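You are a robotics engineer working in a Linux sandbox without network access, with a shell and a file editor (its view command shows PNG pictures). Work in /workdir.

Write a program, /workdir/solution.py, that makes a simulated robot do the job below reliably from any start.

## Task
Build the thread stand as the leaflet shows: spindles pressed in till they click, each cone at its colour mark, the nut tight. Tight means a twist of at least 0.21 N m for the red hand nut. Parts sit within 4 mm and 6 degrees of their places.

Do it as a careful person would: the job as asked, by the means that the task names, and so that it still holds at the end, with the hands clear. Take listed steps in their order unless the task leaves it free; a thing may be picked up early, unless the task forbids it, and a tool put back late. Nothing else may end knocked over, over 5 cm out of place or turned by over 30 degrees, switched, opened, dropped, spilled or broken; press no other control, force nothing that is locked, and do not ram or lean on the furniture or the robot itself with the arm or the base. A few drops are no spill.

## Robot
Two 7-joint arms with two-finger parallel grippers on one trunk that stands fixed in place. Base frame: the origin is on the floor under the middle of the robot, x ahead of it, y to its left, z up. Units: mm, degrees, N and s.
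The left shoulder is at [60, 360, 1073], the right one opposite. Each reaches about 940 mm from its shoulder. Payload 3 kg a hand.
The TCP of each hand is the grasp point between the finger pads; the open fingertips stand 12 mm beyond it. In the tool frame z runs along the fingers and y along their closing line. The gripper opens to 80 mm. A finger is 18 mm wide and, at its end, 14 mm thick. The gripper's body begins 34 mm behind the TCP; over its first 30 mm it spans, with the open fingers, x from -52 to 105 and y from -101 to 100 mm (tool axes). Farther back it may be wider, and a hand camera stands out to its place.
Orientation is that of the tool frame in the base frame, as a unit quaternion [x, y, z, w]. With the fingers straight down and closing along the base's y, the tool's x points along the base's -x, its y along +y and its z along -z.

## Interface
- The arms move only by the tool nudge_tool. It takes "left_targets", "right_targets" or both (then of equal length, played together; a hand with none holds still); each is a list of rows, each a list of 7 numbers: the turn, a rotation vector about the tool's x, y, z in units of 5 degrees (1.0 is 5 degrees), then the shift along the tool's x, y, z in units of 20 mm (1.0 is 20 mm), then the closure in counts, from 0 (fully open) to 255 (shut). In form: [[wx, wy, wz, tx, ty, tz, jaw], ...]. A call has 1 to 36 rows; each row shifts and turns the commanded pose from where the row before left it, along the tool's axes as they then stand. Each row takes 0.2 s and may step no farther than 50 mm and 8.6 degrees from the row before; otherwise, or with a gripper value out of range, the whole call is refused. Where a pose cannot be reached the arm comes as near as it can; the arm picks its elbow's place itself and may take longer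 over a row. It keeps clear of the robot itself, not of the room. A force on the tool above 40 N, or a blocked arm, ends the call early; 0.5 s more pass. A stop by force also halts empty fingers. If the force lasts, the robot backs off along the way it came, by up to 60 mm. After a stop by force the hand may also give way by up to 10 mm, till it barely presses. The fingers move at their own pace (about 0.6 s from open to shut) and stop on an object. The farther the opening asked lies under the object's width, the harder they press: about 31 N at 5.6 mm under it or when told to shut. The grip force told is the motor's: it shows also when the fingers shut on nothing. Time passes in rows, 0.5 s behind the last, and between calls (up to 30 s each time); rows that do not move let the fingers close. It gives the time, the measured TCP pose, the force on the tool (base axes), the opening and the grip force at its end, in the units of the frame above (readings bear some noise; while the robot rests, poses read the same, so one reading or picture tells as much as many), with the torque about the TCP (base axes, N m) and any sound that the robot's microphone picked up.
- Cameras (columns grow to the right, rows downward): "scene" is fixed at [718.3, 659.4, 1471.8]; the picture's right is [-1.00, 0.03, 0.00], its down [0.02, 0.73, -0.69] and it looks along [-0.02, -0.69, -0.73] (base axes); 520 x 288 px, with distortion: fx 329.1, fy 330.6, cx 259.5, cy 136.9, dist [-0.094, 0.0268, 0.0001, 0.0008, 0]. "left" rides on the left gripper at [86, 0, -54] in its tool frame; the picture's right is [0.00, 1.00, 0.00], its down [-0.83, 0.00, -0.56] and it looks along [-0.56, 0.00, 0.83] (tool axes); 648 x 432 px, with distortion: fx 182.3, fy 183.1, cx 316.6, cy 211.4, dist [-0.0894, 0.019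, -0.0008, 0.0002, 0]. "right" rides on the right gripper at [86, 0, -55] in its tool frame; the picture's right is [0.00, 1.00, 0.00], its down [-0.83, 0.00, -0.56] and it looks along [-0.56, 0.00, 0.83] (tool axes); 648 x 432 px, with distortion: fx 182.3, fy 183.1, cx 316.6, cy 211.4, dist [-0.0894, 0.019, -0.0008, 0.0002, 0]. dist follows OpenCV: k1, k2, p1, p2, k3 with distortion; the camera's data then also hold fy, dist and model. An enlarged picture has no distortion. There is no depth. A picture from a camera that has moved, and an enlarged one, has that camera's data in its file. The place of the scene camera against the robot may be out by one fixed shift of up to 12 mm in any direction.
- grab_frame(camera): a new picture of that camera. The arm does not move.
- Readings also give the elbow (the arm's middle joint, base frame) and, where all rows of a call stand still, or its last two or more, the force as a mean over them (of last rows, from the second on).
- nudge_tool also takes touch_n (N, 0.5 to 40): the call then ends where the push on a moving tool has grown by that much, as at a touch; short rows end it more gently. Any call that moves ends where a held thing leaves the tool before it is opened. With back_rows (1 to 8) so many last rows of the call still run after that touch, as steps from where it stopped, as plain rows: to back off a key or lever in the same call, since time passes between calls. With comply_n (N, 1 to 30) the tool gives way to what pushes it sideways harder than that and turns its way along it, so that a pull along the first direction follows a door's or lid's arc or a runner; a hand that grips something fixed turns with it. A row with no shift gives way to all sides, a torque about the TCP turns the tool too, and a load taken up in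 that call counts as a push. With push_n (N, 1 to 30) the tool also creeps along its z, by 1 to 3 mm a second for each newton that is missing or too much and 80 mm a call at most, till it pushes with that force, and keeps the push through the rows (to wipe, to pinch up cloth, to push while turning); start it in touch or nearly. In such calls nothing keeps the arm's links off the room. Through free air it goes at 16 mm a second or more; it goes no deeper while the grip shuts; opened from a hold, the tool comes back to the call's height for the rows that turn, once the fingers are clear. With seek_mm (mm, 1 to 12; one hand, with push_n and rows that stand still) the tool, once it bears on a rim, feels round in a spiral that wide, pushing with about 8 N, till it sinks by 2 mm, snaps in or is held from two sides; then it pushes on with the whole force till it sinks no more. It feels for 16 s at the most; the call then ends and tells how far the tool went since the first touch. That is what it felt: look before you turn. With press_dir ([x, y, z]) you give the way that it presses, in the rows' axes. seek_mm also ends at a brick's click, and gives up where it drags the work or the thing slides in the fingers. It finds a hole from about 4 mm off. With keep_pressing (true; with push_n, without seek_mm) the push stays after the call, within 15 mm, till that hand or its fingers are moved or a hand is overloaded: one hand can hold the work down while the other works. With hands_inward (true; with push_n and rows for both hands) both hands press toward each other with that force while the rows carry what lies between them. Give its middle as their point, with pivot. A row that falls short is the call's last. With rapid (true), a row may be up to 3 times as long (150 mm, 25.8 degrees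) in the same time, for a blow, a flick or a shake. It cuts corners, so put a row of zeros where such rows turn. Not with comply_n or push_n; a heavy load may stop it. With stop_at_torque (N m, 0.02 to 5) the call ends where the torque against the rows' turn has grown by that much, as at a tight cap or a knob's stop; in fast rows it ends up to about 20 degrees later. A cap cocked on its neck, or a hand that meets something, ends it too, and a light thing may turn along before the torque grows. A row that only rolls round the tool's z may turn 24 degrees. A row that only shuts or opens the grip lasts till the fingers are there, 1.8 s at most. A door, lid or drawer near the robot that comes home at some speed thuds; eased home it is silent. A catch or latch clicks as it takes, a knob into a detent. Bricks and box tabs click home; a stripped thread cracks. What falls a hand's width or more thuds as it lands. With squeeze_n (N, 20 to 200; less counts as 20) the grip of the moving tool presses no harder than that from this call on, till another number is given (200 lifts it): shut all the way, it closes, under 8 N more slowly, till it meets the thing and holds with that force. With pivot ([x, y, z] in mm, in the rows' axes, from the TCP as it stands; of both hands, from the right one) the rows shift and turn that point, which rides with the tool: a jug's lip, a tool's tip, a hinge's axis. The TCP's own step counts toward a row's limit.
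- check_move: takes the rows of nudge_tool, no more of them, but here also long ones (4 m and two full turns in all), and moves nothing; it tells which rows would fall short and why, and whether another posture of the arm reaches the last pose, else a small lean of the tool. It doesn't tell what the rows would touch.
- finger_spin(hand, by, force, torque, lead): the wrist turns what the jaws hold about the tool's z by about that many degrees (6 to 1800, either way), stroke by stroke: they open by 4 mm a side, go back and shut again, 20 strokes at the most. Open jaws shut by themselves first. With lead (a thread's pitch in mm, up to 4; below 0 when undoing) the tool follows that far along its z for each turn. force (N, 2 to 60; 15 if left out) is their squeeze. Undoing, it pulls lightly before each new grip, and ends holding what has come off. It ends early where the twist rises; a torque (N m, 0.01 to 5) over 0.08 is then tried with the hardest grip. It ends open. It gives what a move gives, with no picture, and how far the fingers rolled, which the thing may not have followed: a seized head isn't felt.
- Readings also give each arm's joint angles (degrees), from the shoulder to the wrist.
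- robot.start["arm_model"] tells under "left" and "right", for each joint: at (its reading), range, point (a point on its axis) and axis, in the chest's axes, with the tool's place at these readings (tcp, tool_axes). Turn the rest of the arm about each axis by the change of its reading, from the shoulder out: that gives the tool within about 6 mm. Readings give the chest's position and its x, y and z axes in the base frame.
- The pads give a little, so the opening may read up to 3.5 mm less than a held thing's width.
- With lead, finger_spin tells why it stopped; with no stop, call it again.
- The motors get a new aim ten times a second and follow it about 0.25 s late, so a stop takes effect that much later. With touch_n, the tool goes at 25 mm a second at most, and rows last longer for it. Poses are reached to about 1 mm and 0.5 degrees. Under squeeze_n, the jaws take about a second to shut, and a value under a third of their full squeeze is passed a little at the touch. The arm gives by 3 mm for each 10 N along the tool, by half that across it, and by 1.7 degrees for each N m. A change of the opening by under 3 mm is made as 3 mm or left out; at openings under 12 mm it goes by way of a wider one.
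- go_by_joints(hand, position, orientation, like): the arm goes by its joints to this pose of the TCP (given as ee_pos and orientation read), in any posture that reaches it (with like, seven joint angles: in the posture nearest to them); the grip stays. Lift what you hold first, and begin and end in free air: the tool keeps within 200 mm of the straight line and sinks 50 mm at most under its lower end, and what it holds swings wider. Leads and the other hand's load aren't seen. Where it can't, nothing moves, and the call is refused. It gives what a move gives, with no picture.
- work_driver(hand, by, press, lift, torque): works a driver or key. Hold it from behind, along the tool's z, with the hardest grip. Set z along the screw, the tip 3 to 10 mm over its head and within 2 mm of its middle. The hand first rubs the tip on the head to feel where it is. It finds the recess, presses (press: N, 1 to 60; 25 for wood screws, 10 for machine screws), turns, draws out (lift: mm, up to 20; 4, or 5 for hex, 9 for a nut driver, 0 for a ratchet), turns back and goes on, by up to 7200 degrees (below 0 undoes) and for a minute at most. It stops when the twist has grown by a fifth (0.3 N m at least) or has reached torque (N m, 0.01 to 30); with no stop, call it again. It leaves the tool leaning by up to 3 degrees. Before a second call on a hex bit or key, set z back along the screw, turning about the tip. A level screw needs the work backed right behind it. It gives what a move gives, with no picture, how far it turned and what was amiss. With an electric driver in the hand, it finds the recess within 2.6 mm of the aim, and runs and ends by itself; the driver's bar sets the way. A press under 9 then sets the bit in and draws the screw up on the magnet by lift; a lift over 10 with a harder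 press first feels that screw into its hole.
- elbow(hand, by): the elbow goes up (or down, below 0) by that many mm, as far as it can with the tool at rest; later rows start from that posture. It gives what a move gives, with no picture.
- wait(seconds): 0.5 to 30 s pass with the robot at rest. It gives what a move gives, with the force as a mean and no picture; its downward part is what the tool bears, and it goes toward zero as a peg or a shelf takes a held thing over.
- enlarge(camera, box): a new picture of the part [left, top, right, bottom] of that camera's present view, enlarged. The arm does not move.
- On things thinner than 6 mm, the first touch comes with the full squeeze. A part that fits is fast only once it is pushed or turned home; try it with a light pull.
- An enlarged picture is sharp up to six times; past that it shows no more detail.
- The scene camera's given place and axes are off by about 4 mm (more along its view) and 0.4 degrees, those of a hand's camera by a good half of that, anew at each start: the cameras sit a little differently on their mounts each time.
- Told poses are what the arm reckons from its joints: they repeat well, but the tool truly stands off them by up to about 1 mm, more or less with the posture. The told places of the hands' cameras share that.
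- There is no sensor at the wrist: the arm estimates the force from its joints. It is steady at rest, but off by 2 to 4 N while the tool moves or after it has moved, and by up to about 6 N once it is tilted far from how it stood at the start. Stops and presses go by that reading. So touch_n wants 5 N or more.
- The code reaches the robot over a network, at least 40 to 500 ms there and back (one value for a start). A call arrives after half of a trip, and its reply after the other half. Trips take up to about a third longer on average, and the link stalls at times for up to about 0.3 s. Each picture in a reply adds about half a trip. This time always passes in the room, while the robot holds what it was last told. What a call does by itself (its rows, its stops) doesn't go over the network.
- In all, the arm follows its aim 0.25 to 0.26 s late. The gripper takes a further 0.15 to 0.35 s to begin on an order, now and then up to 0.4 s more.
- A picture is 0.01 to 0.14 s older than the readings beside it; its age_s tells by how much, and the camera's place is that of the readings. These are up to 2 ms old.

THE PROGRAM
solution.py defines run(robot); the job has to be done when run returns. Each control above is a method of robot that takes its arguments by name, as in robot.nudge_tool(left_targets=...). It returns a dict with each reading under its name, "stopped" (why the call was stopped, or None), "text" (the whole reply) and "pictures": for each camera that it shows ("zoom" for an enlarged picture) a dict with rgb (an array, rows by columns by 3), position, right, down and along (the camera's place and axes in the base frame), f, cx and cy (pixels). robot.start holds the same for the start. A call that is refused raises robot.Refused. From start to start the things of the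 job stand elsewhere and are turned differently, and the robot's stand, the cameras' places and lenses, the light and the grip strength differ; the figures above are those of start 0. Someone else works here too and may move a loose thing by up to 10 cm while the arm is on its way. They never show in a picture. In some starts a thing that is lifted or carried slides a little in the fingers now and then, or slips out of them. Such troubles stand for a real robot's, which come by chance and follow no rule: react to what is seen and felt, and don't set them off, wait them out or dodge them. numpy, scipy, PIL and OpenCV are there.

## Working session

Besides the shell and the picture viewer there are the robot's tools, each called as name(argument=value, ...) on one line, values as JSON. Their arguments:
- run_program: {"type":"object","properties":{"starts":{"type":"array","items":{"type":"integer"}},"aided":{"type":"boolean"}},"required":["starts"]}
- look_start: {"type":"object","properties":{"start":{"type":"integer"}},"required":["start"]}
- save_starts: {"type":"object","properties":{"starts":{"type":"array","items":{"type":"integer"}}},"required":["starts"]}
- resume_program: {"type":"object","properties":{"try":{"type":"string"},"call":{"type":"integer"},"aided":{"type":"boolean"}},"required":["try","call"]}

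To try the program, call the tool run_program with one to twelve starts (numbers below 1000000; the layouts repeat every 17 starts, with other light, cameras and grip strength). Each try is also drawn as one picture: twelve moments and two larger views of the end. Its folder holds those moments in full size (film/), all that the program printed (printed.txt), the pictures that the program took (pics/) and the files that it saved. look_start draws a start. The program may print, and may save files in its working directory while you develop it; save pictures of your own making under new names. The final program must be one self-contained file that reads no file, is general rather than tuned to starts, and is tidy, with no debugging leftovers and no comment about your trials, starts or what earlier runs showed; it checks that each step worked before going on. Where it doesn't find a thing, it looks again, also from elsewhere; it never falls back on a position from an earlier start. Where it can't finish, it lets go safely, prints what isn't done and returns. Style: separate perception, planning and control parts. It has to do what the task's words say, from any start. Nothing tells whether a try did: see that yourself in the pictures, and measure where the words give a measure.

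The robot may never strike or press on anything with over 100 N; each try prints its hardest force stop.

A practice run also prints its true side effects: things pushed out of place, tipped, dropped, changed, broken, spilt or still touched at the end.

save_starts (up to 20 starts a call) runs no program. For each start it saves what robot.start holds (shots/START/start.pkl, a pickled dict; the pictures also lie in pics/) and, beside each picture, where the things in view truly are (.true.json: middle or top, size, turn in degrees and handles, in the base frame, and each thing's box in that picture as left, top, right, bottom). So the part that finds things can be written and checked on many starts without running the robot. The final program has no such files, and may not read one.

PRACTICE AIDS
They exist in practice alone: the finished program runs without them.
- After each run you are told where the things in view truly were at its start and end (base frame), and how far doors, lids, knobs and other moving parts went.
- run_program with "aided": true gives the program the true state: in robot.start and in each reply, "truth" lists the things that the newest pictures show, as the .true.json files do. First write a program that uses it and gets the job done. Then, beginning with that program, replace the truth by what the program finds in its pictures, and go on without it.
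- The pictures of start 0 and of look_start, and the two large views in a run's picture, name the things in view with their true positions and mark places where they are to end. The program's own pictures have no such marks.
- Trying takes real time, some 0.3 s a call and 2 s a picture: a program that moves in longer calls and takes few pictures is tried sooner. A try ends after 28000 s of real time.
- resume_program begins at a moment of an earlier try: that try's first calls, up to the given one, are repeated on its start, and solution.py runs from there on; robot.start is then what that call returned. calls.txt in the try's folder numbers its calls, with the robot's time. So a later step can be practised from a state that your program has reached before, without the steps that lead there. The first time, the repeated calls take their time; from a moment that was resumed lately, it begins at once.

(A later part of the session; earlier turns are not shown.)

```bash
cd /workdir && ls && ls runs/009_start0 && cat runs/009_start0/log.txt | cut -c1-220 | head -200
```

```text
dev
pics
runs
shots
solution.py
src
start0
tmp
calls.txt
film
film.png
log.txt
pics
printed.txt
solution.py
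l [ 580.  260. 1040.] err [0.4 0.2 0.9] 0.16 F [-2.2 -0.5  0.8] T [-0.1, -0.27, 0.08] gap 80.1 0.2   3.0
l [ 620.  230. 1020.] err [0.  0.7 0.1] 0.31 F [-2.8  0.5  1.8] T [-0.42, -0.02, 0.11] gap 80.1 0.1   6.7
r [ 580. -260. 1040.] err [-0.2 -0.2 -0.1] 0.49 F [-2.   0.4 -1. ] T [-0.27, -0.37, 0.15] gap 80.1 0.1   10.4
r [ 620. -230. 1020.] err [-0.4 -0.1 -1. ] 0.16 F [-1.1 -0.3 -0.2] T [-0.01, -0.16, 0.06] gap 80.1 0.1   14.0
l [ 560.  330. 1020.] err [-0.6  0.5  0.6] 0.31 F [-2.2 -0.9  2.4] T [-0.15, 0.11, 0.03] gap 80.1 0.1   16.3
base [803.   15.9 740. ] 0.0
[array([ 831., -281.,  745.]), array([ 825. , -324.5,  745. ]), array([ 819. , -369.5,  745. ]), array([ 813., -413.,  745.])]
r [ 801. -281.  895.] err [-0.1  0.  -0.7] 0.31 F [-1.1 -0.7 -1.8] T [0.18, -0.32, 0.01] gap 29.8 0.2   19.3
r [ 796. -281.  860.] err [ 0.2  0.  -0.4] 0.31 F [-0.7 -0.2 -1. ] T [-0.01, -0.28, 0.03] gap 29.8 0.1   20.7
  fit spindle [ 833.  -281.2  745. ] 0.0 0.73 told-read [ 0.4  0.3 -0.7] cmd-read [-0.2  0.   0.4]
r [ 796. -271.  860.] err [ 0.3 -0.3 -0.6] 0.25 F [-1.  -0.7 -1.5] T [0.04, -0.25, 0.01] gap 29.8 0.1   21.8
r [ 796. -281.  860.] err [0.2 0.  0. ] 0.31 F [-0.5  0.1 -1.5] T [-0.1, -0.12, 0.04] gap 29.8 0.1   23.2
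  fit spindle [ 832.9 -281.4  745. ] 0.0 0.73 told-read [ 0.5  0.4 -0.9] cmd-read [-0.2  0.   0. ]
r [ 806. -281.  860.] err [ 0.1  0.4 -0.4] 0.16 F [-2.  -0.9 -2. ] T [0.11, -0.33, 0.06] gap 29.8 0.1   24.3
r [ 796. -281.  860.] err [ 0.1 -0.1 -0.9] 0.31 F [-0.1 -0.4 -1.3] T [0.08, -0.28, -0.09] gap 29.8 0.1   25.8
  fit spindle [ 832.8 -281.4  745. ] 0.0 0.73 told-read [ 0.6  0.4 -0.7] cmd-read [-0.1  0.1  0.9]
r [ 796. -281.  870.] err [-0.1  0.5 -1.2] 0.31 F [-1.  -0.3 -2.6] T [0.16, -0.42, 0.1] gap 29.8 0.2   26.9
r [ 796. -281.  860.] err [ 0.1  0.  -0.6] 0.31 F [-1.6 -0.6 -1.1] T [0.1, -0.39, 0.08] gap 29.8 0.1   28.3
  fit spindle [ 832.8 -281.3  745. ] 0.0 0.72 told-read [ 0.5  0.3 -0.6] cmd-read [-0.1  0.   0.6]
r [ 796. -291.  860.] err [-0.4  1.3 -0.6] 0.25 F [-0.5  0.5 -1.2] T [0.08, -0.16, 0.07] gap 29.8 0.0   29.4
r [ 796. -281.  860.] err [ 0.2  0.3 -0.4] 0.31 F [-0.9 -0.7 -1.8] T [-0.08, -0.35, 0.11] gap 29.8 0.0   30.8
  fit spindle [ 832.9 -281.3  745. ] 0.0 0.73 told-read [ 0.5  0.3 -0.7] cmd-read [-0.2 -0.3  0.4]
r [ 833.  -281.2  860. ] err [-0.3 -0.2 -0.1] 0.17 F [-2.3 -0.4 -2.5] T [-0.02, -0.56, -0.15] gap 29.8 0.1   32.3
r [ 833.  -281.2  833. ] err [-0.2  0.  -0.6] 0.17 F [-0.8 -0.5 -0.3] T [0.11, -0.18, 0.15] gap 29.8 0.1   34.5
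r [ 833.  -281.2  833. ] err [-0.2  0.  -0.7] 0.17 F [-0.8 -0.4 -0.3] T [0.11, -0.18, 0.14] gap 9.2 31.0   35.8
r [ 833.  -281.2  833. ] err [-0.2  0.  -0.7] 0.17 F [-0.9 -0.4 -0.3] T [0.1, -0.19, 0.14] gap 9.2 31.0   37.0
r [ 833.  -281.2  883. ] err [-0.6  0.3 -0.3] 0.17 F [-1.2 -1.6 -2.9] T [0.13, -0.35, 0.16] gap 9.2 31.1   39.7
r [ 753.  -281.2  893. ] err [-0.5  0.3  0. ] 0.17 F [ 0.8 -1.3 -2.2] T [0.12, -0.21, 0.07] gap 9.2 31.4   42.0
r [ 782.  -115.8  890. ] err [-0.4 -0.4  0.3] 0.17 F [-1.7 -0.8 -1.5] T [0.01, -0.39, 0.12] gap 9.2 31.1   44.4
r [ 782.  -115.8  868. ] err [-0.4 -0.3  0.3] 0.17 F [-1.9  0.6 -0.8] T [0.11, -0.36, 0.0] gap 9.2 31.2   45.8
  fit boss [802.9  13.3 740. ] 0.0 0.61 told-read [ 0.6  0.1 -0.7] cmd-read [ 0.4  0.3 -0.3]
r [ 810.9 -110.7  864. ] err [-0.1 -0.3  0. ] 0.17 F [-2.1 -0.5 -1.5] T [0.07, -0.28, 0.17] gap 9.2 30.6   47.5
r [ 810.9 -110.7  835. ] err [ 0.2  0.1 16.2] 0.17 F [-0.8  0.  -2.8] T [-0.04, -0.21, 0.16] gap 9.2 31.1 stopped in row 9 (right hand): the force on the tool changed by as much as was asked; the commanded pose now lies 
r [ 811.1 -110.6  851.2] err [ 0.1 -0.3  0.9] 0.0 F [-1.6 -0.2 -2.7] T [-0.07, -0.13, 0.15] gap 9.2 30.7   51.4
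r [ 811.1 -110.6  848.7] err [ 0.  -0.3  3.4] 0.11 F [ 0.3 -0.3  2.5] T [0.11, -0.15, 0.12] gap 9.2 31.1   53.1
r [ 811.1 -110.9  849.6] err [0.  0.2 0. ] 0.0 F [-1.1 -1.5  3.1] T [0.12, -0.21, 0.24] gap 9.2 30.7   54.7
r [ 811.1 -110.9  847.1] err [0.1 0.4 1.9] 0.0 F [-1.8 -1.5  5. ] T [0.04, -0.21, 0.2] gap 9.2 30.8   56.3
r [ 811.1 -110.9  844.6] err [0.2 0.6 3.8] 0.0 F [-1.9 -1.9  8.3] T [0.0, -0.01, 0.22] gap 9.2 30.9   58.0
  truth [('and base', [803.0, 13.0, 762.0], -90.0, 0), ('spindle', [811.0, -111.0, 811.0], -98.0, 0)]
r [ 811.3 -110.3  848.4] err [ 0.   0.  -0.1] 0.0 F [-0.7 -1.4  0.3] T [0.11, -0.12, 0.23] gap 30.3 0.0   60.1
r [ 791.3 -110.3  888.4] err [-0.9 -1.3 -5. ] 0.0 F [ 0.1  0.1 -2.3] T [0.05, -0.23, 0.04] gap 30.3 0.1   62.1
  fit spindle [ 810.8 -110.8  760.2] 0.0 0.75 told-read [ 0.6  0.2 -0.9] cmd-read [0. 0. 0.]
r [ 700.5 -221.   900. ] err [0.4 0.2 0.1] 0.25 F [-0.6 -0.1 -0.9] T [-0.03, -0.13, 0.17] gap 70.2 0.1   64.5
r [ 710.5 -221.   810. ] err [ 0.6  0.5 -0.3] 0.33 F [-1.2 -1.  -1.1] T [0.09, -0.26, 0.23] gap 70.2 0.0   66.4
  fit plate [ 725.8 -217.7  740. ] 0.0 0.24 told-read [ 0.4  0.1 -0.8] cmd-read [-0.6 -0.5  0.3]
r [ 725.8 -217.7  770. ] err [ 0.5  0.1 -0.3] 0.25 F [-0.9 -0.9 -0.9] T [0.02, -0.14, 0.07] gap 70.2 0.1   67.9
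r [ 725.8 -217.7  750. ] err [ 0.6  0.1 14.9] 0.33 F [-1.4 -0.6  0.1] T [0.09, -0.28, 0.08] gap 70.4 0.0 stopped in row 6 (right hand): the force on the tool changed by as much as was asked; the commanded pose now lies o
r [ 726.4 -217.6  766.9] err [ 0.1  0.1 -0.2] 0.11 F [-0.9 -0.6 -2.6] T [0.04, -0.4, 0.14] gap 70.2 0.1   70.9
r [ 726.4 -217.6  766.9] err [ 0.1  0.1 -0.2] 0.11 F [-0.7 -0.7 -2.5] T [0.05, -0.38, 0.15] gap 0.0 24.3   72.7
r [ 726.4 -217.6  796.9] err [ 0.5  0.3 -0.3] 0.11 F [-1.9 -0.6 -2.6] T [0.04, -0.5, -0.12] gap 0.0 24.4   74.4
  fit plate [ 729.7 -219.8  772.5] 0.0 0.31 told-read [ 0.5 -0.1 -0.9] cmd-read [-0.5 -0.3  0.3]
off [-10.4   3.2  21.8]
r [ 726.4 -217.6  906.9] err [ 0.2  0.8 -0.3] 0.11 F [-1.3 -0.6 -1.2] T [0.05, -0.33, 0.08] gap 0.0 24.5   76.7
r [ 762.7 -123.7  875. ] err [ 1.5  0.8 -0.7] 0.28 F [-0.7 -1.3 -2.5] T [0.13, -0.41, 0.1] gap 0.0 23.9   78.9
  fit spindle [ 812.1 -109.8  746. ] 0.0 0.42 told-read [ 0.5  0.3 -1. ] cmd-read [-1.5 -0.8  0.7]
r [ 809.4 -107.2  876.1] err [ 0.3  0.2 -0.3] 0.28 F [-2.2 -0.1 -0.3] T [0.08, -0.38, -0.01] gap 0.0 23.8   80.8
r [ 809.4 -107.2  839.1] err [ 1.2  0.4 36.7] 0.28 F [-2.7 -0.7 -0.2] T [0.07, -0.45, 0.08] gap 0.0 24.3 stopped in row 4 (right hand): the force on the tool changed by as much as was asked; the commanded pose now lies o
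r [ 810.6 -106.8  875.8] err [0.1 0.  0. ] 0.0 F [-2.8 -0.8 -0.5] T [0.07, -0.44, 0.08] gap 0.0 24.2   83.6
r [ 810.6 -106.8  875.8] err [ 0.   0.3 -0.5] 0.0 F [-1.  -1.3  0.2] T [0.04, -0.19, -0.01] gap 63.6 0.0   85.1
r [ 791.3 -112.   925.8] err [ 0.   0.2 -0.5] 0.0 F [-1.  -0.4 -0.7] T [-0.03, -0.24, -0.01] gap 63.6 0.0   87.3
  truth [('and base', [803.0, 13.0, 762.0], -90.0, 0), ('ne plate', [626.0, -218.0, 745.0], -85.0, 0), ('ne plate', [636.0, -297.0, 745.0], -88.0, 0), ('ne plate', [700.0, -194.0, 745.0], -83.0, 0), ('ne plate', [720.0, 
r [ 661. -119.  890.] err [ 0.   0.  -0.3] 0.0 F [-0.8 -0.5 -1.3] T [-0.03, -0.34, 0.13] gap 43.5 0.0   89.8
r [ 661. -119.  810.] err [-0.1 -0.1 -1.1] 0.0 F [-0.9 -0.7 -1.1] T [0.04, -0.29, 0.14] gap 43.5 0.0   91.4
  fit holder [ 680.3 -119.7  740. ] 0.0 0.73 told-read [ 0.6  0.  -0.4] cmd-read [0.1 0.1 1.1]
r [ 680.3 -119.7  795. ] err [-0.2 -0.1 -0.7] 0.0 F [-1.  -0.5  0.2] T [0.07, -0.17, 0.15] gap 43.5 0.0   92.9
r [ 680.3 -119.7  766. ] err [ 0.3  0.3 -0.1] 0.0 F [-1.8 -0.5 -0.3] T [-0.01, -0.34, -0.05] gap 43.5 0.0   96.0
r [ 680.3 -119.7  766. ] err [ 0.3  0.2 -0.2] 0.0 F [-1.7 -0.3 -0.4] T [-0.02, -0.34, -0.04] gap 29.6 30.8   97.7
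r [ 680.3 -119.7  796. ] err [ 0.4  0.2 -0.1] 0.0 F [-0.9 -1.2 -1.7] T [0.1, -0.25, 0.02] gap 29.6 30.3   99.3
  fit holder [ 681.2 -119.4  771.1] 0.0 0.68 told-read [ 0.8  0.  -0.8] cmd-read [-0.4 -0.2  0.1]
off [-11.9   0.1  21.8]
r [ 680.3 -119.7  906. ] err [ 0.2 -0.1  0.3] 0.0 F [-1.5 -0.7 -2.5] T [0.07, -0.37, 0.24] gap 29.6 30.4   101.7
r [ 772.3 -121.1  885. ] err [ 0.5 -0.3  0. ] 0.0 F [-2.1 -0.2 -1.3] T [0.01, -0.23, 0.08] gap 29.6 30.7   103.7
  fit spindle [ 811.8 -110.8  746. ] 0.0 0.48 told-read [ 0.3  0.3 -0.5] cmd-read [-0.5  0.3  0. ]
r [ 811.2 -110.8  876.8] err [-4.   0.1  0.6] 0.49 F [-16.5  -3.3   0.5] T [-0.03, -0.18, 0.14] gap 29.6 30.7   105.4
r [ 811.2 -110.8  819.8] err [-5.5  0.  56.9] 0.16 F [-8.1 -1.5 -0.5] T [-0.06, -0.28, 0.14] gap 29.6 31.3 stopped in row 3 (right hand): the force on the tool changed by as much as was asked; the commanded pose now lies
r [ 805.7 -110.8  876.7] err [-0.2  0.1 -0.1] 0.0 F [-8.4 -1.6 -0.5] T [-0.05, -0.26, 0.16] gap 29.6 30.6   108.2
r [ 805.7 -110.8  876.7] err [-0.2  0.  -0.1] 0.0 F [-1.8  0.6 -1.2] T [-0.02, -0.32, 0.11] gap 40.5 0.1  ['heard: thud'] 110.1
r [ 786.4 -116.   946.7] err [ 1.7 -0.7 -0.2] 0.16 F [-0.9 -1.1 -1.4] T [0.26, -0.25, 0.12] gap 40.5 0.0   112.7
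  truth [('and base', [804.0, 13.0, 762.0], -89.0, 0), ('e holder', [660.0, 133.0, 757.0], -86.0, 0), ('e holder', [709.0, 57.0, 757.0], -94.0, 0), ('e holder', [663.0, -51.0, 757.0], -113.0, 0), ('e holder', [706.0, -19
r [700.   0. 980.] err [ 1.7 -0.5 -0.6] 0.37 F [-1.3 -0.9 -1.3] T [0.09, -0.37, 0.06] gap 60.5 0.1   115.4
r [667.8 188.9 890. ] err [1.8 0.2 0.2] 0.41 F [-0.5 -0.8 -1.5] T [0.16, -0.17, 0.12] gap 60.5 0.0   117.6
  fit cone [684.  205.8 740. ] 0.0 0.83 told-read [ 0.4  0.1 -0.9] cmd-read [-1.8 -0.2 -0.2]
r [684.  205.8 865. ] err [ 1.8 -0.2 -0.6] 0.37 F [-2.3 -0.3 -1.9] T [-0.06, -0.37, -0.04] gap 60.5 0.1   119.1
r [684.  205.8 828. ] err [2.7 0.3 0.3] 0.37 F [-1.4 -1.1 -1.6] T [-0.04, -0.33, 0.11] gap 60.5 0.2   122.7
r [684.  205.8 828. ] err [2.5 0.5 0.6] 0.49 F [-1.8 -0.8  1.5] T [-0.06, -0.29, 0.08] gap 41.0 30.4   124.5
r [684.  205.8 858. ] err [ 2.1  0.3 -0.3] 0.41 F [-1.2  0.3 -2.7] T [0.12, -0.3, -0.18] gap 41.0 31.2   126.1
  fit cone [685.3 204.2 771.3] 0.0 0.82 told-read [ 0.6  0.3 -0.7] cmd-read [-2.1 -0.3  0.3]
off [-57.2   0.6  64.8]
r [684.  205.8 958. ] err [ 2.1 -0.1  0.4] 0.37 F [-2.8 -0.3 -3.5] T [0.19, -0.4, 0.04] gap 41.0 31.1   128.2
r [ 813.7 -109.7  938.4] err [-0.8  7.6  3.4] 2.05 F [-5.4 14.1  0.4] T [0.77, -0.11, -0.06] gap 41.1 31.6   132.3
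r [ 813.7 -109.7  861.4] err [-0.8  8.9 79.5] 0.51 F [-4.   3.9 -2.1] T [0.45, -0.19, -0.04] gap 41.1 31.3 stopped in row 3 (right hand): the force on the tool changed by as much as was asked; the commanded pose now lies
r [ 812.9 -100.8  940.9] err [0.2 0.2 0.2] 0.13 F [-3.5  3.9 -1.6] T [0.48, -0.2, 0.0] gap 41.1 30.6   135.0
r [ 812.9 -100.8  940.9] err [0.2 0.1 0.2] 0.62 F [-2.  -0.6 -1.4] T [0.12, -0.29, -0.07] gap 55.3 0.0   137.1
r [ 793.6 -106.   990.9] err [ 0.7 -0.7  0.5] 0.65 F [-2.1  0.3 -1.4] T [0.04, -0.25, -0.07] gap 55.3 0.0   139.3
  truth [('and base', [804.0, 13.0, 762.0], -89.0, 0), ('ead cone', [791.0, -72.0, 810.0], -110.0, 0)]
r [783.  -72.1 970. ] err [ 0.5 -1.3  0.4] 0.49 F [-0.1 -0.5 -1.5] T [0.1, -0.25, -0.02] gap 0.0 24.1   141.5
r [728.   15.9 860. ] err [ 1.5 -2.4 -0.7] 0.49 F [-1.4 -0.5 -0.6] T [-0.03, -0.27, 0.09] gap 0.0 24.3   143.3
r [733.   15.9 760. ] err [ 1.3 -3.2  3.6] 0.75 F [-3.9 -2.3  8.9] T [-0.08, -0.26, 0.09] gap 0.0 24.5   146.6
r [737.3  12.7 763.6] err [-2.8  0.   0. ] 0.18 F [-13.4  -4.6  10.9] T [-0.13, -0.21, -0.02] gap 0.0 23.9   148.2
r [740.3  12.7 763.6] err [-5.7  0.1  0. ] 0.4 F [-22.5  -6.8  12.7] T [-0.15, -0.17, -0.13] gap 0.0 23.8   149.9
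r [737.6  12.8 763.6] err [-2.9  0.   0. ] 0.36 F [-31.   -8.8  14.5] T [-0.19, -0.13, -0.24] gap 0.0 24.6   151.5
r [740.6  12.8 763.6] err [-5.   0.6  0.8] 0.72 F [-11.7  -3.1  10.9] T [0.06, -0.18, 0.23] gap 0.0 0.0 stopped in row 4 (right hand): the force on the tool passed its limit at 40 N (the readings are from after the stop)
r [738.6  13.4 764.4] err [-3.  -0.1  0. ] 0.25 F [-12.6  -2.9   6.6] T [-0.08, -0.32, 0.04] gap 0.0 0.0  ['stops so far: 1, the hardest at 40 N'] 154.4
r [725.6  13.3 844.4] err [ 3.2 -0.6 -1.4] 0.27 F [-2.2 -0.7 -1.8] T [0.06, -0.25, -0.06] gap 0.0 0.1  ['stops so far: 1, the hardest at 40 N'] 155.8
  truth [('and base', [804.0, 13.0, 762.0], -89.0, 0)]
```

```bash
cd /workdir && cat src/a_head.py src/b_see.py
```

```text
"""Builds the thread stand: spindles, plates, holders, cones, mast, guide bar, hand nut."""
import itertools
from dataclasses import dataclass

import cv2
import numpy as np
from scipy.spatial.transform import Rotation

# ------------------------------------------------------------------ the kit (mm)
TABLE = 740.0
WORK_AREA = (510.0, 1010.0, -560.0, 520.0)
BASE_TOP, BOSS_TOP, SOCKET_TOP = 12.0, 30.0, 44.0
ROW_X, MARK_X = 8.0, -41.0
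STATIONS = (124.0, 52.0, -52.0, -124.0)
COLOURS = ("red", "white", "blue", "yellow")
RACK_FLOOR = 5.0
HEIGHT = {"plate": 10.0, "holder": 34.0, "cone": 108.0, "nut": 14.0, "bar": 12.0,
          "spindle": 100.0, "mast": 213.0, "base": 12.0}
MAST_SHOULDER, MAST_TENON = 189.0, 200.0

# ------------------------------------------------------------------ the hand (tool frame, mm)
CAMERA_PLACE = np.array([85.5, 0.0, -54.3])
CAMERA_AXES = np.array([[0.0, 1.0, 0.0], [-0.8269, 0.0, -0.5624], [-0.5624, 0.0, 0.8269]])
UP = np.array([0.0, 0.0, 1.0])


def heading(yaw):
    return np.array([np.cos(np.radians(yaw)), np.sin(np.radians(yaw)), 0.0])


def turned(points, yaw):
    return Rotation.from_euler("z", yaw, degrees=True).apply(points)


def wrap(angle, period=360.0):
    return (angle + period / 2) % period - period / 2


def apart(a, b):
    return float(np.hypot(a[0] - b[0], a[1] - b[1]))


# ================================================================== perception
def step_up(value, width=0.05):
    return 0.5 + 0.5 * np.tanh(value / (2 * width))


def near_hue(tones, a, b, spread_a, spread_b):
    return np.exp(-((tones[..., 1] - a) / spread_a) ** 2 - ((tones[..., 2] - b) / spread_b) ** 2)


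# Tones are log brightness, log red/green and log green/blue, each less that of the table top.
SHADES = {
    "wood": lambda t: near_hue(t, 0.01, 0.02, 0.09, 0.16),
    "grey": lambda t: near_hue(t, -0.21, -0.34, 0.11, 0.14),
    "green": lambda t: near_hue(t, -0.41, -0.24, 0.11, 0.14),
    "red": lambda t: step_up(t[..., 1] - 0.28),
    "blue": lambda t: step_up(-0.62 - t[..., 2]),
    "yellow": lambda t: step_up(t[..., 2] - 0.28) * step_up(0.25 - t[..., 1]),
    "white": lambda t: near_hue(t, -0.19, -0.28, 0.12, 0.16) * step_up(t[..., 0] - 0.05),
    "black": lambda t: SHADES["grey"](t) * step_up(-0.05 - t[..., 0]),
    "light": lambda t: near_hue(t, -0.19, -0.31, 0.12, 0.16) * step_up(t[..., 0] + 0.2),
    "bright": lambda t: np.clip(t[..., 0], -1.0, 0.6),
}


class View:
    """One picture, with the means to look up points of the room in it."""

    def __init__(self, picture, origin, axes, wood=0.0):
        self.origin, self.axes = np.asarray(origin, float), axes
        self.focal = np.array([picture["f"], picture.get("fy", picture["f"])])
        self.middle = np.array([picture["cx"], picture["cy"]])
        self.dist = picture.get("dist")
        logs = np.log(cv2.GaussianBlur(picture["rgb"].astype(np.float32), (0, 0), 0.6) + 4)
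        tones = np.dstack([logs.mean(2), logs[..., 0] - logs[..., 1], logs[..., 1] - logs[..., 2]])
        self.tones = (tones - wood).astype(np.float32)

    def project(self, points):
        local = (np.asarray(points, float) - self.origin) @ self.axes.T
        x, y = (local[..., i] / np.maximum(local[..., 2], 1.0) for i in (0, 1))
        if self.dist is not None:
            k1, k2, p1, p2 = self.dist[:4]
            r2 = x * x + y * y
            k = 1 + k1 * r2 + k2 * r2 * r2
            x, y = (x * k + 2 * p1 * x * y + p2 * (r2 + 2 * x * x),
                    y * k + 2 * p2 * x * y + p1 * (r2 + 2 * y * y))
        return np.stack([x, y], -1) * self.focal + self.middle

    def sample(self, points):
        pixels = np.clip(self.project(points), -9999, 9999).astype(np.float32)
        tones = cv2.remap(self.tones, pixels.reshape(-1, pixels.shape[-2], 2), None,
                          cv2.INTER_LINEAR, borderMode=cv2.BORDER_REPLICATE)
        return tones.reshape(*pixels.shape[:-1], 3)

    def shows(self, points, slope=1.25):
        """Whether the points are in the picture, above the hand's body and not too far aside."""
        local = (np.asarray(points, float) - self.origin) @ self.axes.T
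        pixels, size = self.project(points), np.array(self.tones.shape[1::-1])
        inside = ((pixels > 2) & (pixels < size - 3)).all(-1)
        return inside & (local[..., 1] < 0.72 * local[..., 2]) & (
            np.hypot(local[..., 0], local[..., 1]) < slope * local[..., 2])

    def pixel_size(self, point):
        return float((point - self.origin) @ self.axes[2] / self.focal[0])


def level_grid(area, height, pitch):
    xs, ys = np.arange(area[0], area[1], pitch), np.arange(area[2], area[3], pitch)
    return np.stack(np.meshgrid(xs, ys, [height], indexing="ij"), -1)[:, :, 0]


def table_tone(view):
    points = level_grid((540, 900, view.origin[1] - 250, view.origin[1] + 250), TABLE, 5.0)
    return np.median(view.sample(points)[view.shows(points)], axis=0)


def calibrate_camera(picture, opening):
    """The camera's true place in the tool frame and its roll, from the seams of the finger pads."""
    t, points, normals = np.linspace(-5.5, 5.5, 12), [], []
    for side in (1, -1):
        points += [(8.35, side * (opening / 2 + 9.9), s + 2.5) for s in t]
        points += [(s, side * (opening / 2 + 8.42), -5.7) for s in t]
        normals += [(0, side, 0)] * 2 * len(t)
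    points, normals = np.array(points), np.array(normals)
    view, best = View(picture, np.zeros(3), CAMERA_AXES), np.zeros(4)
    for span, count, gap in ((9.0, 19, 1.0), (1.2, 7, 0.5), (0.4, 5, 0.3), (0.15, 5, 0.25)):
        shifts = np.linspace(-span, span, count)
        rolls = np.linspace(-span, span, 5) * 0.6 if span < 2 else [0.0]
        grid = best + np.array(list(itertools.product(shifts, shifts, shifts, rolls)))
        unroll = Rotation.from_rotvec(-np.radians(grid[:, 3:]) * CAMERA_AXES[2]).as_matrix()
        seen = np.einsum("gij,gnj->gni", unroll,
                         points - CAMERA_PLACE - (grid[:, :3] @ CAMERA_AXES)[:, None])
        rise = (view.sample(seen + gap * normals) - view.sample(seen - gap * normals))[..., 0]
        scores = (np.minimum(rise, 0.8) if gap > 0.4 else rise).mean(1)
        best = grid[scores.argmax()]
    if scores.max() < 0.4:
        return None
    return CAMERA_PLACE + best[:3] @ CAMERA_AXES, best[3]


# An outline is an array of rows: point, normal, and the sign of the step in brightness
# along the normal (0 where any change of tone will do).
def circle(radius, z, sign=0, x=0.0, y=0.0, count=40):
    normals = heading_fan(count)
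    return np.c_[normals * radius + (x, y, z), normals, np.full(count, sign)]


def heading_fan(count):
    angles = np.arange(count) * 2 * np.pi / count
    return np.c_[np.cos(angles), np.sin(angles), np.zeros(count)]


def rectangle(half_x, half_y, z, sign=0, x=0.0, y=0.0, count=8):
    rows = []
    for side, t in itertools.product((1, -1), np.linspace(-0.8, 0.8, count)):
        rows.append((x + side * half_x, y + t * half_y, z, side, 0, 0, sign))
        rows.append((x + t * half_x, y + side * half_y, z, 0, side, 0, sign))
    return np.array(rows)


def boss_outline(y):
    return np.vstack([circle(12.0, BOSS_TOP, 0, ROW_X, y), circle(5.3, BOSS_TOP - 1, 1, ROW_X, y)])


SOCKET_OUTLINE = np.vstack([rectangle(13.5, 13.5, SOCKET_TOP, 0, ROW_X),
                            rectangle(8.5, 8.5, SOCKET_TOP, 1, ROW_X)])
MARK_OUTLINES = np.vstack([rectangle(6.5, 16.0, BASE_TOP, 0, MARK_X, y, 4) for y in STATIONS])
EYELETS = np.vstack([circle(7.0, 12.0, -1, 0.0, y, 16) for y in STATIONS])
OUTLINES = {
    "plate": np.vstack([circle(27.8, 10.0, 0, count=60), circle(6.3, 10.0, 0, count=20)]),
    "holder": np.vstack([circle(13.2, 34.0), circle(5.75, 34.0, 1)]),
    "cone": np.vstack([circle(10.0, 108.0), circle(8.0, 108.0, 1)]),
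    "nut": np.vstack([circle(14.8, 14.0), circle(7.5, 14.0), circle(4.5, 14.0, 1)]),
    "spindle": np.vstack([circle(5.0, 99.2), circle(4.15, 100.0)]),
    "mast": np.vstack([rectangle(8.0, 8.0, MAST_SHOULDER), rectangle(5.5, 5.5, MAST_TENON),
                       circle(2.7, 213.0, count=16)]),
    "bar": np.vstack([rectangle(11.0, 140.0, 12.0, count=16), EYELETS]),
    "base": np.vstack([rectangle(55.0, 160.0, BASE_TOP, count=20), MARK_OUTLINES]),
}


def edge_strength(view, points, normals, signs, gap):
    change = view.sample(points + gap * normals) - view.sample(points - gap * normals)
    any_change = np.sqrt(change[..., 0] ** 2 + 4 * (change[..., 1:] ** 2).sum(-1))
    strength = np.where(signs == 0, any_change, signs * change[..., 0])
    return strength / (np.abs(strength) + 0.15)


def fit_outline(view, outline, place, yaw=0.0, reach=4.0, turn=0.0, rise=0.0):
    """Slides an outline over a view: within reach sideways, turn in yaw and rise in height.

    Returns the place, the yaw and how well edges of the picture bear the outline out (0 to 1).
    """
    outline = outline[view.shows(turned(outline[:, :3], yaw) + place, 2.0)]
    if len(outline) < 12:
        return np.array(place, float), yaw, 0.0
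    centre = turned(outline[:, :3].mean(0), yaw) + place
    pixel, sight = view.pixel_size(centre), centre - view.origin
    moves = np.array([[1, 0, 0], [0, 1, 0], sight / sight[2]])
    spans, offset = np.array([reach, reach, rise, turn], float), np.zeros(4)
    count = int(np.clip(reach / max(0.7, pixel), 3, 12))
    counts = np.array([count, count, 2, 3])
    while True:
        step = spans / counts
        grid = offset + np.array(list(itertools.product(
            *(np.linspace(-s, s, 2 * n + 1) if s else [0.0] for s, n in zip(spans, counts)))))
        spin = Rotation.from_euler("z", yaw + grid[:, 3:], degrees=True).as_matrix()
        points = outline[:, :3] @ spin.swapaxes(1, 2) + (place + grid[:, :3] @ moves)[:, None]
        scores = edge_strength(view, points, outline[:, 3:6] @ spin.swapaxes(1, 2), outline[:, 6],
                               max(0.8 * step[0], 1.3 * pixel)).mean(1)
        offset = grid[scores.argmax()]
        if step[0] < 0.25 * pixel:
            return place + offset[:3] @ moves, yaw + offset[3], float(scores.max())
        spans, counts = step * (1.2, 1.2, 1.5, 1.5), np.array([3, 3, 3, 3])


# A pattern is a list of rings: height, inner radius, outer radius, shade, weight.
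def cone_pattern(colour):
    return [(8, 20, 24, colour, 0.25), (40, 17, 20, colour, 0.25), (70, 15, 17, colour, 0.2),
            (98, 12, 15, colour, 0.3), (108, 0, 6, colour, -0.3), (2, 31, 35, colour, -0.2),
            (98, 21, 25, colour, -0.2)]


PATTERNS = {
    "plate": [(10, 9, 25, "black", 1.0), (10, 32, 37, "grey", -0.7), (10, 32, 37, "wood", 0.2)],
    "holder": [(34, 7.5, 11.5, "light", 0.6), (34, 7.5, 11.5, "bright", 0.35),
               (34, 0, 3.5, "bright", -0.35), (34, 16, 20, "light", -0.4),
               (34, 16, 20, "black", -0.1), (0, 0, 12, "wood", -0.4), (0, 22, 30, "green", -0.5)],
    "nut": [(14, 9, 13, "red", 1.0), (14, 0, 5, "red", -0.3), (8, 21, 27, "red", -1.5),
            (8, 21, 27, "grey", -0.5), (8, 21, 27, "green", -1.0)],
    "spindle": [(100, 0, 3.2, "light", 1.1), (100, 8, 12, "grey", -1.5),
                (100, 8, 12, "green", -1.0)],
    "mast": [(MAST_SHOULDER, 5, 7.5, "light", 0.5), (213, 0, 3, "grey", 0.3),
             (MAST_TENON, 0, 5, "light", 0.4), (MAST_SHOULDER, 15, 19, "grey", -1.0)],
    **{colour: cone_pattern(colour) for colour in COLOURS},
}


def spot(view, pattern, foot, area, pitch=1.5, least=0.4, spacing=20.0):
    """Places in an area where a round thing standing at height foot fits the picture, best first."""
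    margin = pitch * np.ceil(40 / pitch)
    area = np.array(area) + (-margin, margin, -margin, margin)
    total, planes = 0.0, {}
    for z, inner, outer, shade, weight in pattern:
        if z not in planes:
            planes[z] = view.sample(level_grid(area, foot + z, pitch))
        steps = np.arange(-int(outer / pitch), int(outer / pitch) + 1) * pitch
        radius = np.hypot(*np.meshgrid(steps, steps))
        ring = ((radius >= inner) & (radius <= outer)).astype(np.float32)
        total = total + weight * cv2.filter2D(SHADES[shade](planes[z]), -1, ring / ring.sum())
    grid = level_grid(area, foot, pitch)
    total[~(view.shows(grid) & view.shows(grid + max(planes) * UP))] = -1
    edge = int(margin / pitch)
    total, grid = total[edge:-edge, edge:-edge], grid[edge:-edge, edge:-edge]
    found = []
    while total.max() > least and len(found) < 12:
        index = np.unravel_index(total.argmax(), total.shape)
        found.append((grid[index], float(total[index])))
        total[np.hypot(*(grid[..., i] - grid[index][i] for i in (0, 1))) < spacing] = -1
    return found


def spot_oblong(view, shade, half_x, half_y, z, area, pitch=3.0, yaws=range(-90, 90, 3)):
    """The place, yaw and score of the oblong of a shade that best fits the picture."""
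    grid = level_grid(area, TABLE + z, pitch)
    cover = (SHADES[shade](view.sample(grid)) * view.shows(grid, 1.8)).astype(np.float32)
    steps = np.arange(-int((half_y + 30) / pitch), int((half_y + 30) / pitch) + 1) * pitch
    cells = np.stack(np.meshgrid(steps, steps, indexing="ij"), -1)
    best = (None, 0.0, -1.0)
    for yaw in yaws:
        outside = np.maximum(np.abs(cells @ heading(yaw)[:2]) - half_x,
                             np.abs(cells @ heading(yaw + 90)[:2]) - half_y)
        body, rim = outside < -1, (outside > 4) & (outside < 14)
        kernel = (body / body.sum() - rim / rim.sum()).astype(np.float32)
        scores = cv2.filter2D(cover, -1, kernel, borderType=cv2.BORDER_CONSTANT)
        if scores.max() > best[2]:
            index = np.unravel_index(scores.argmax(), scores.shape)
            best = (grid[index] - z * UP, float(yaw), float(scores.max()))
    return best
```

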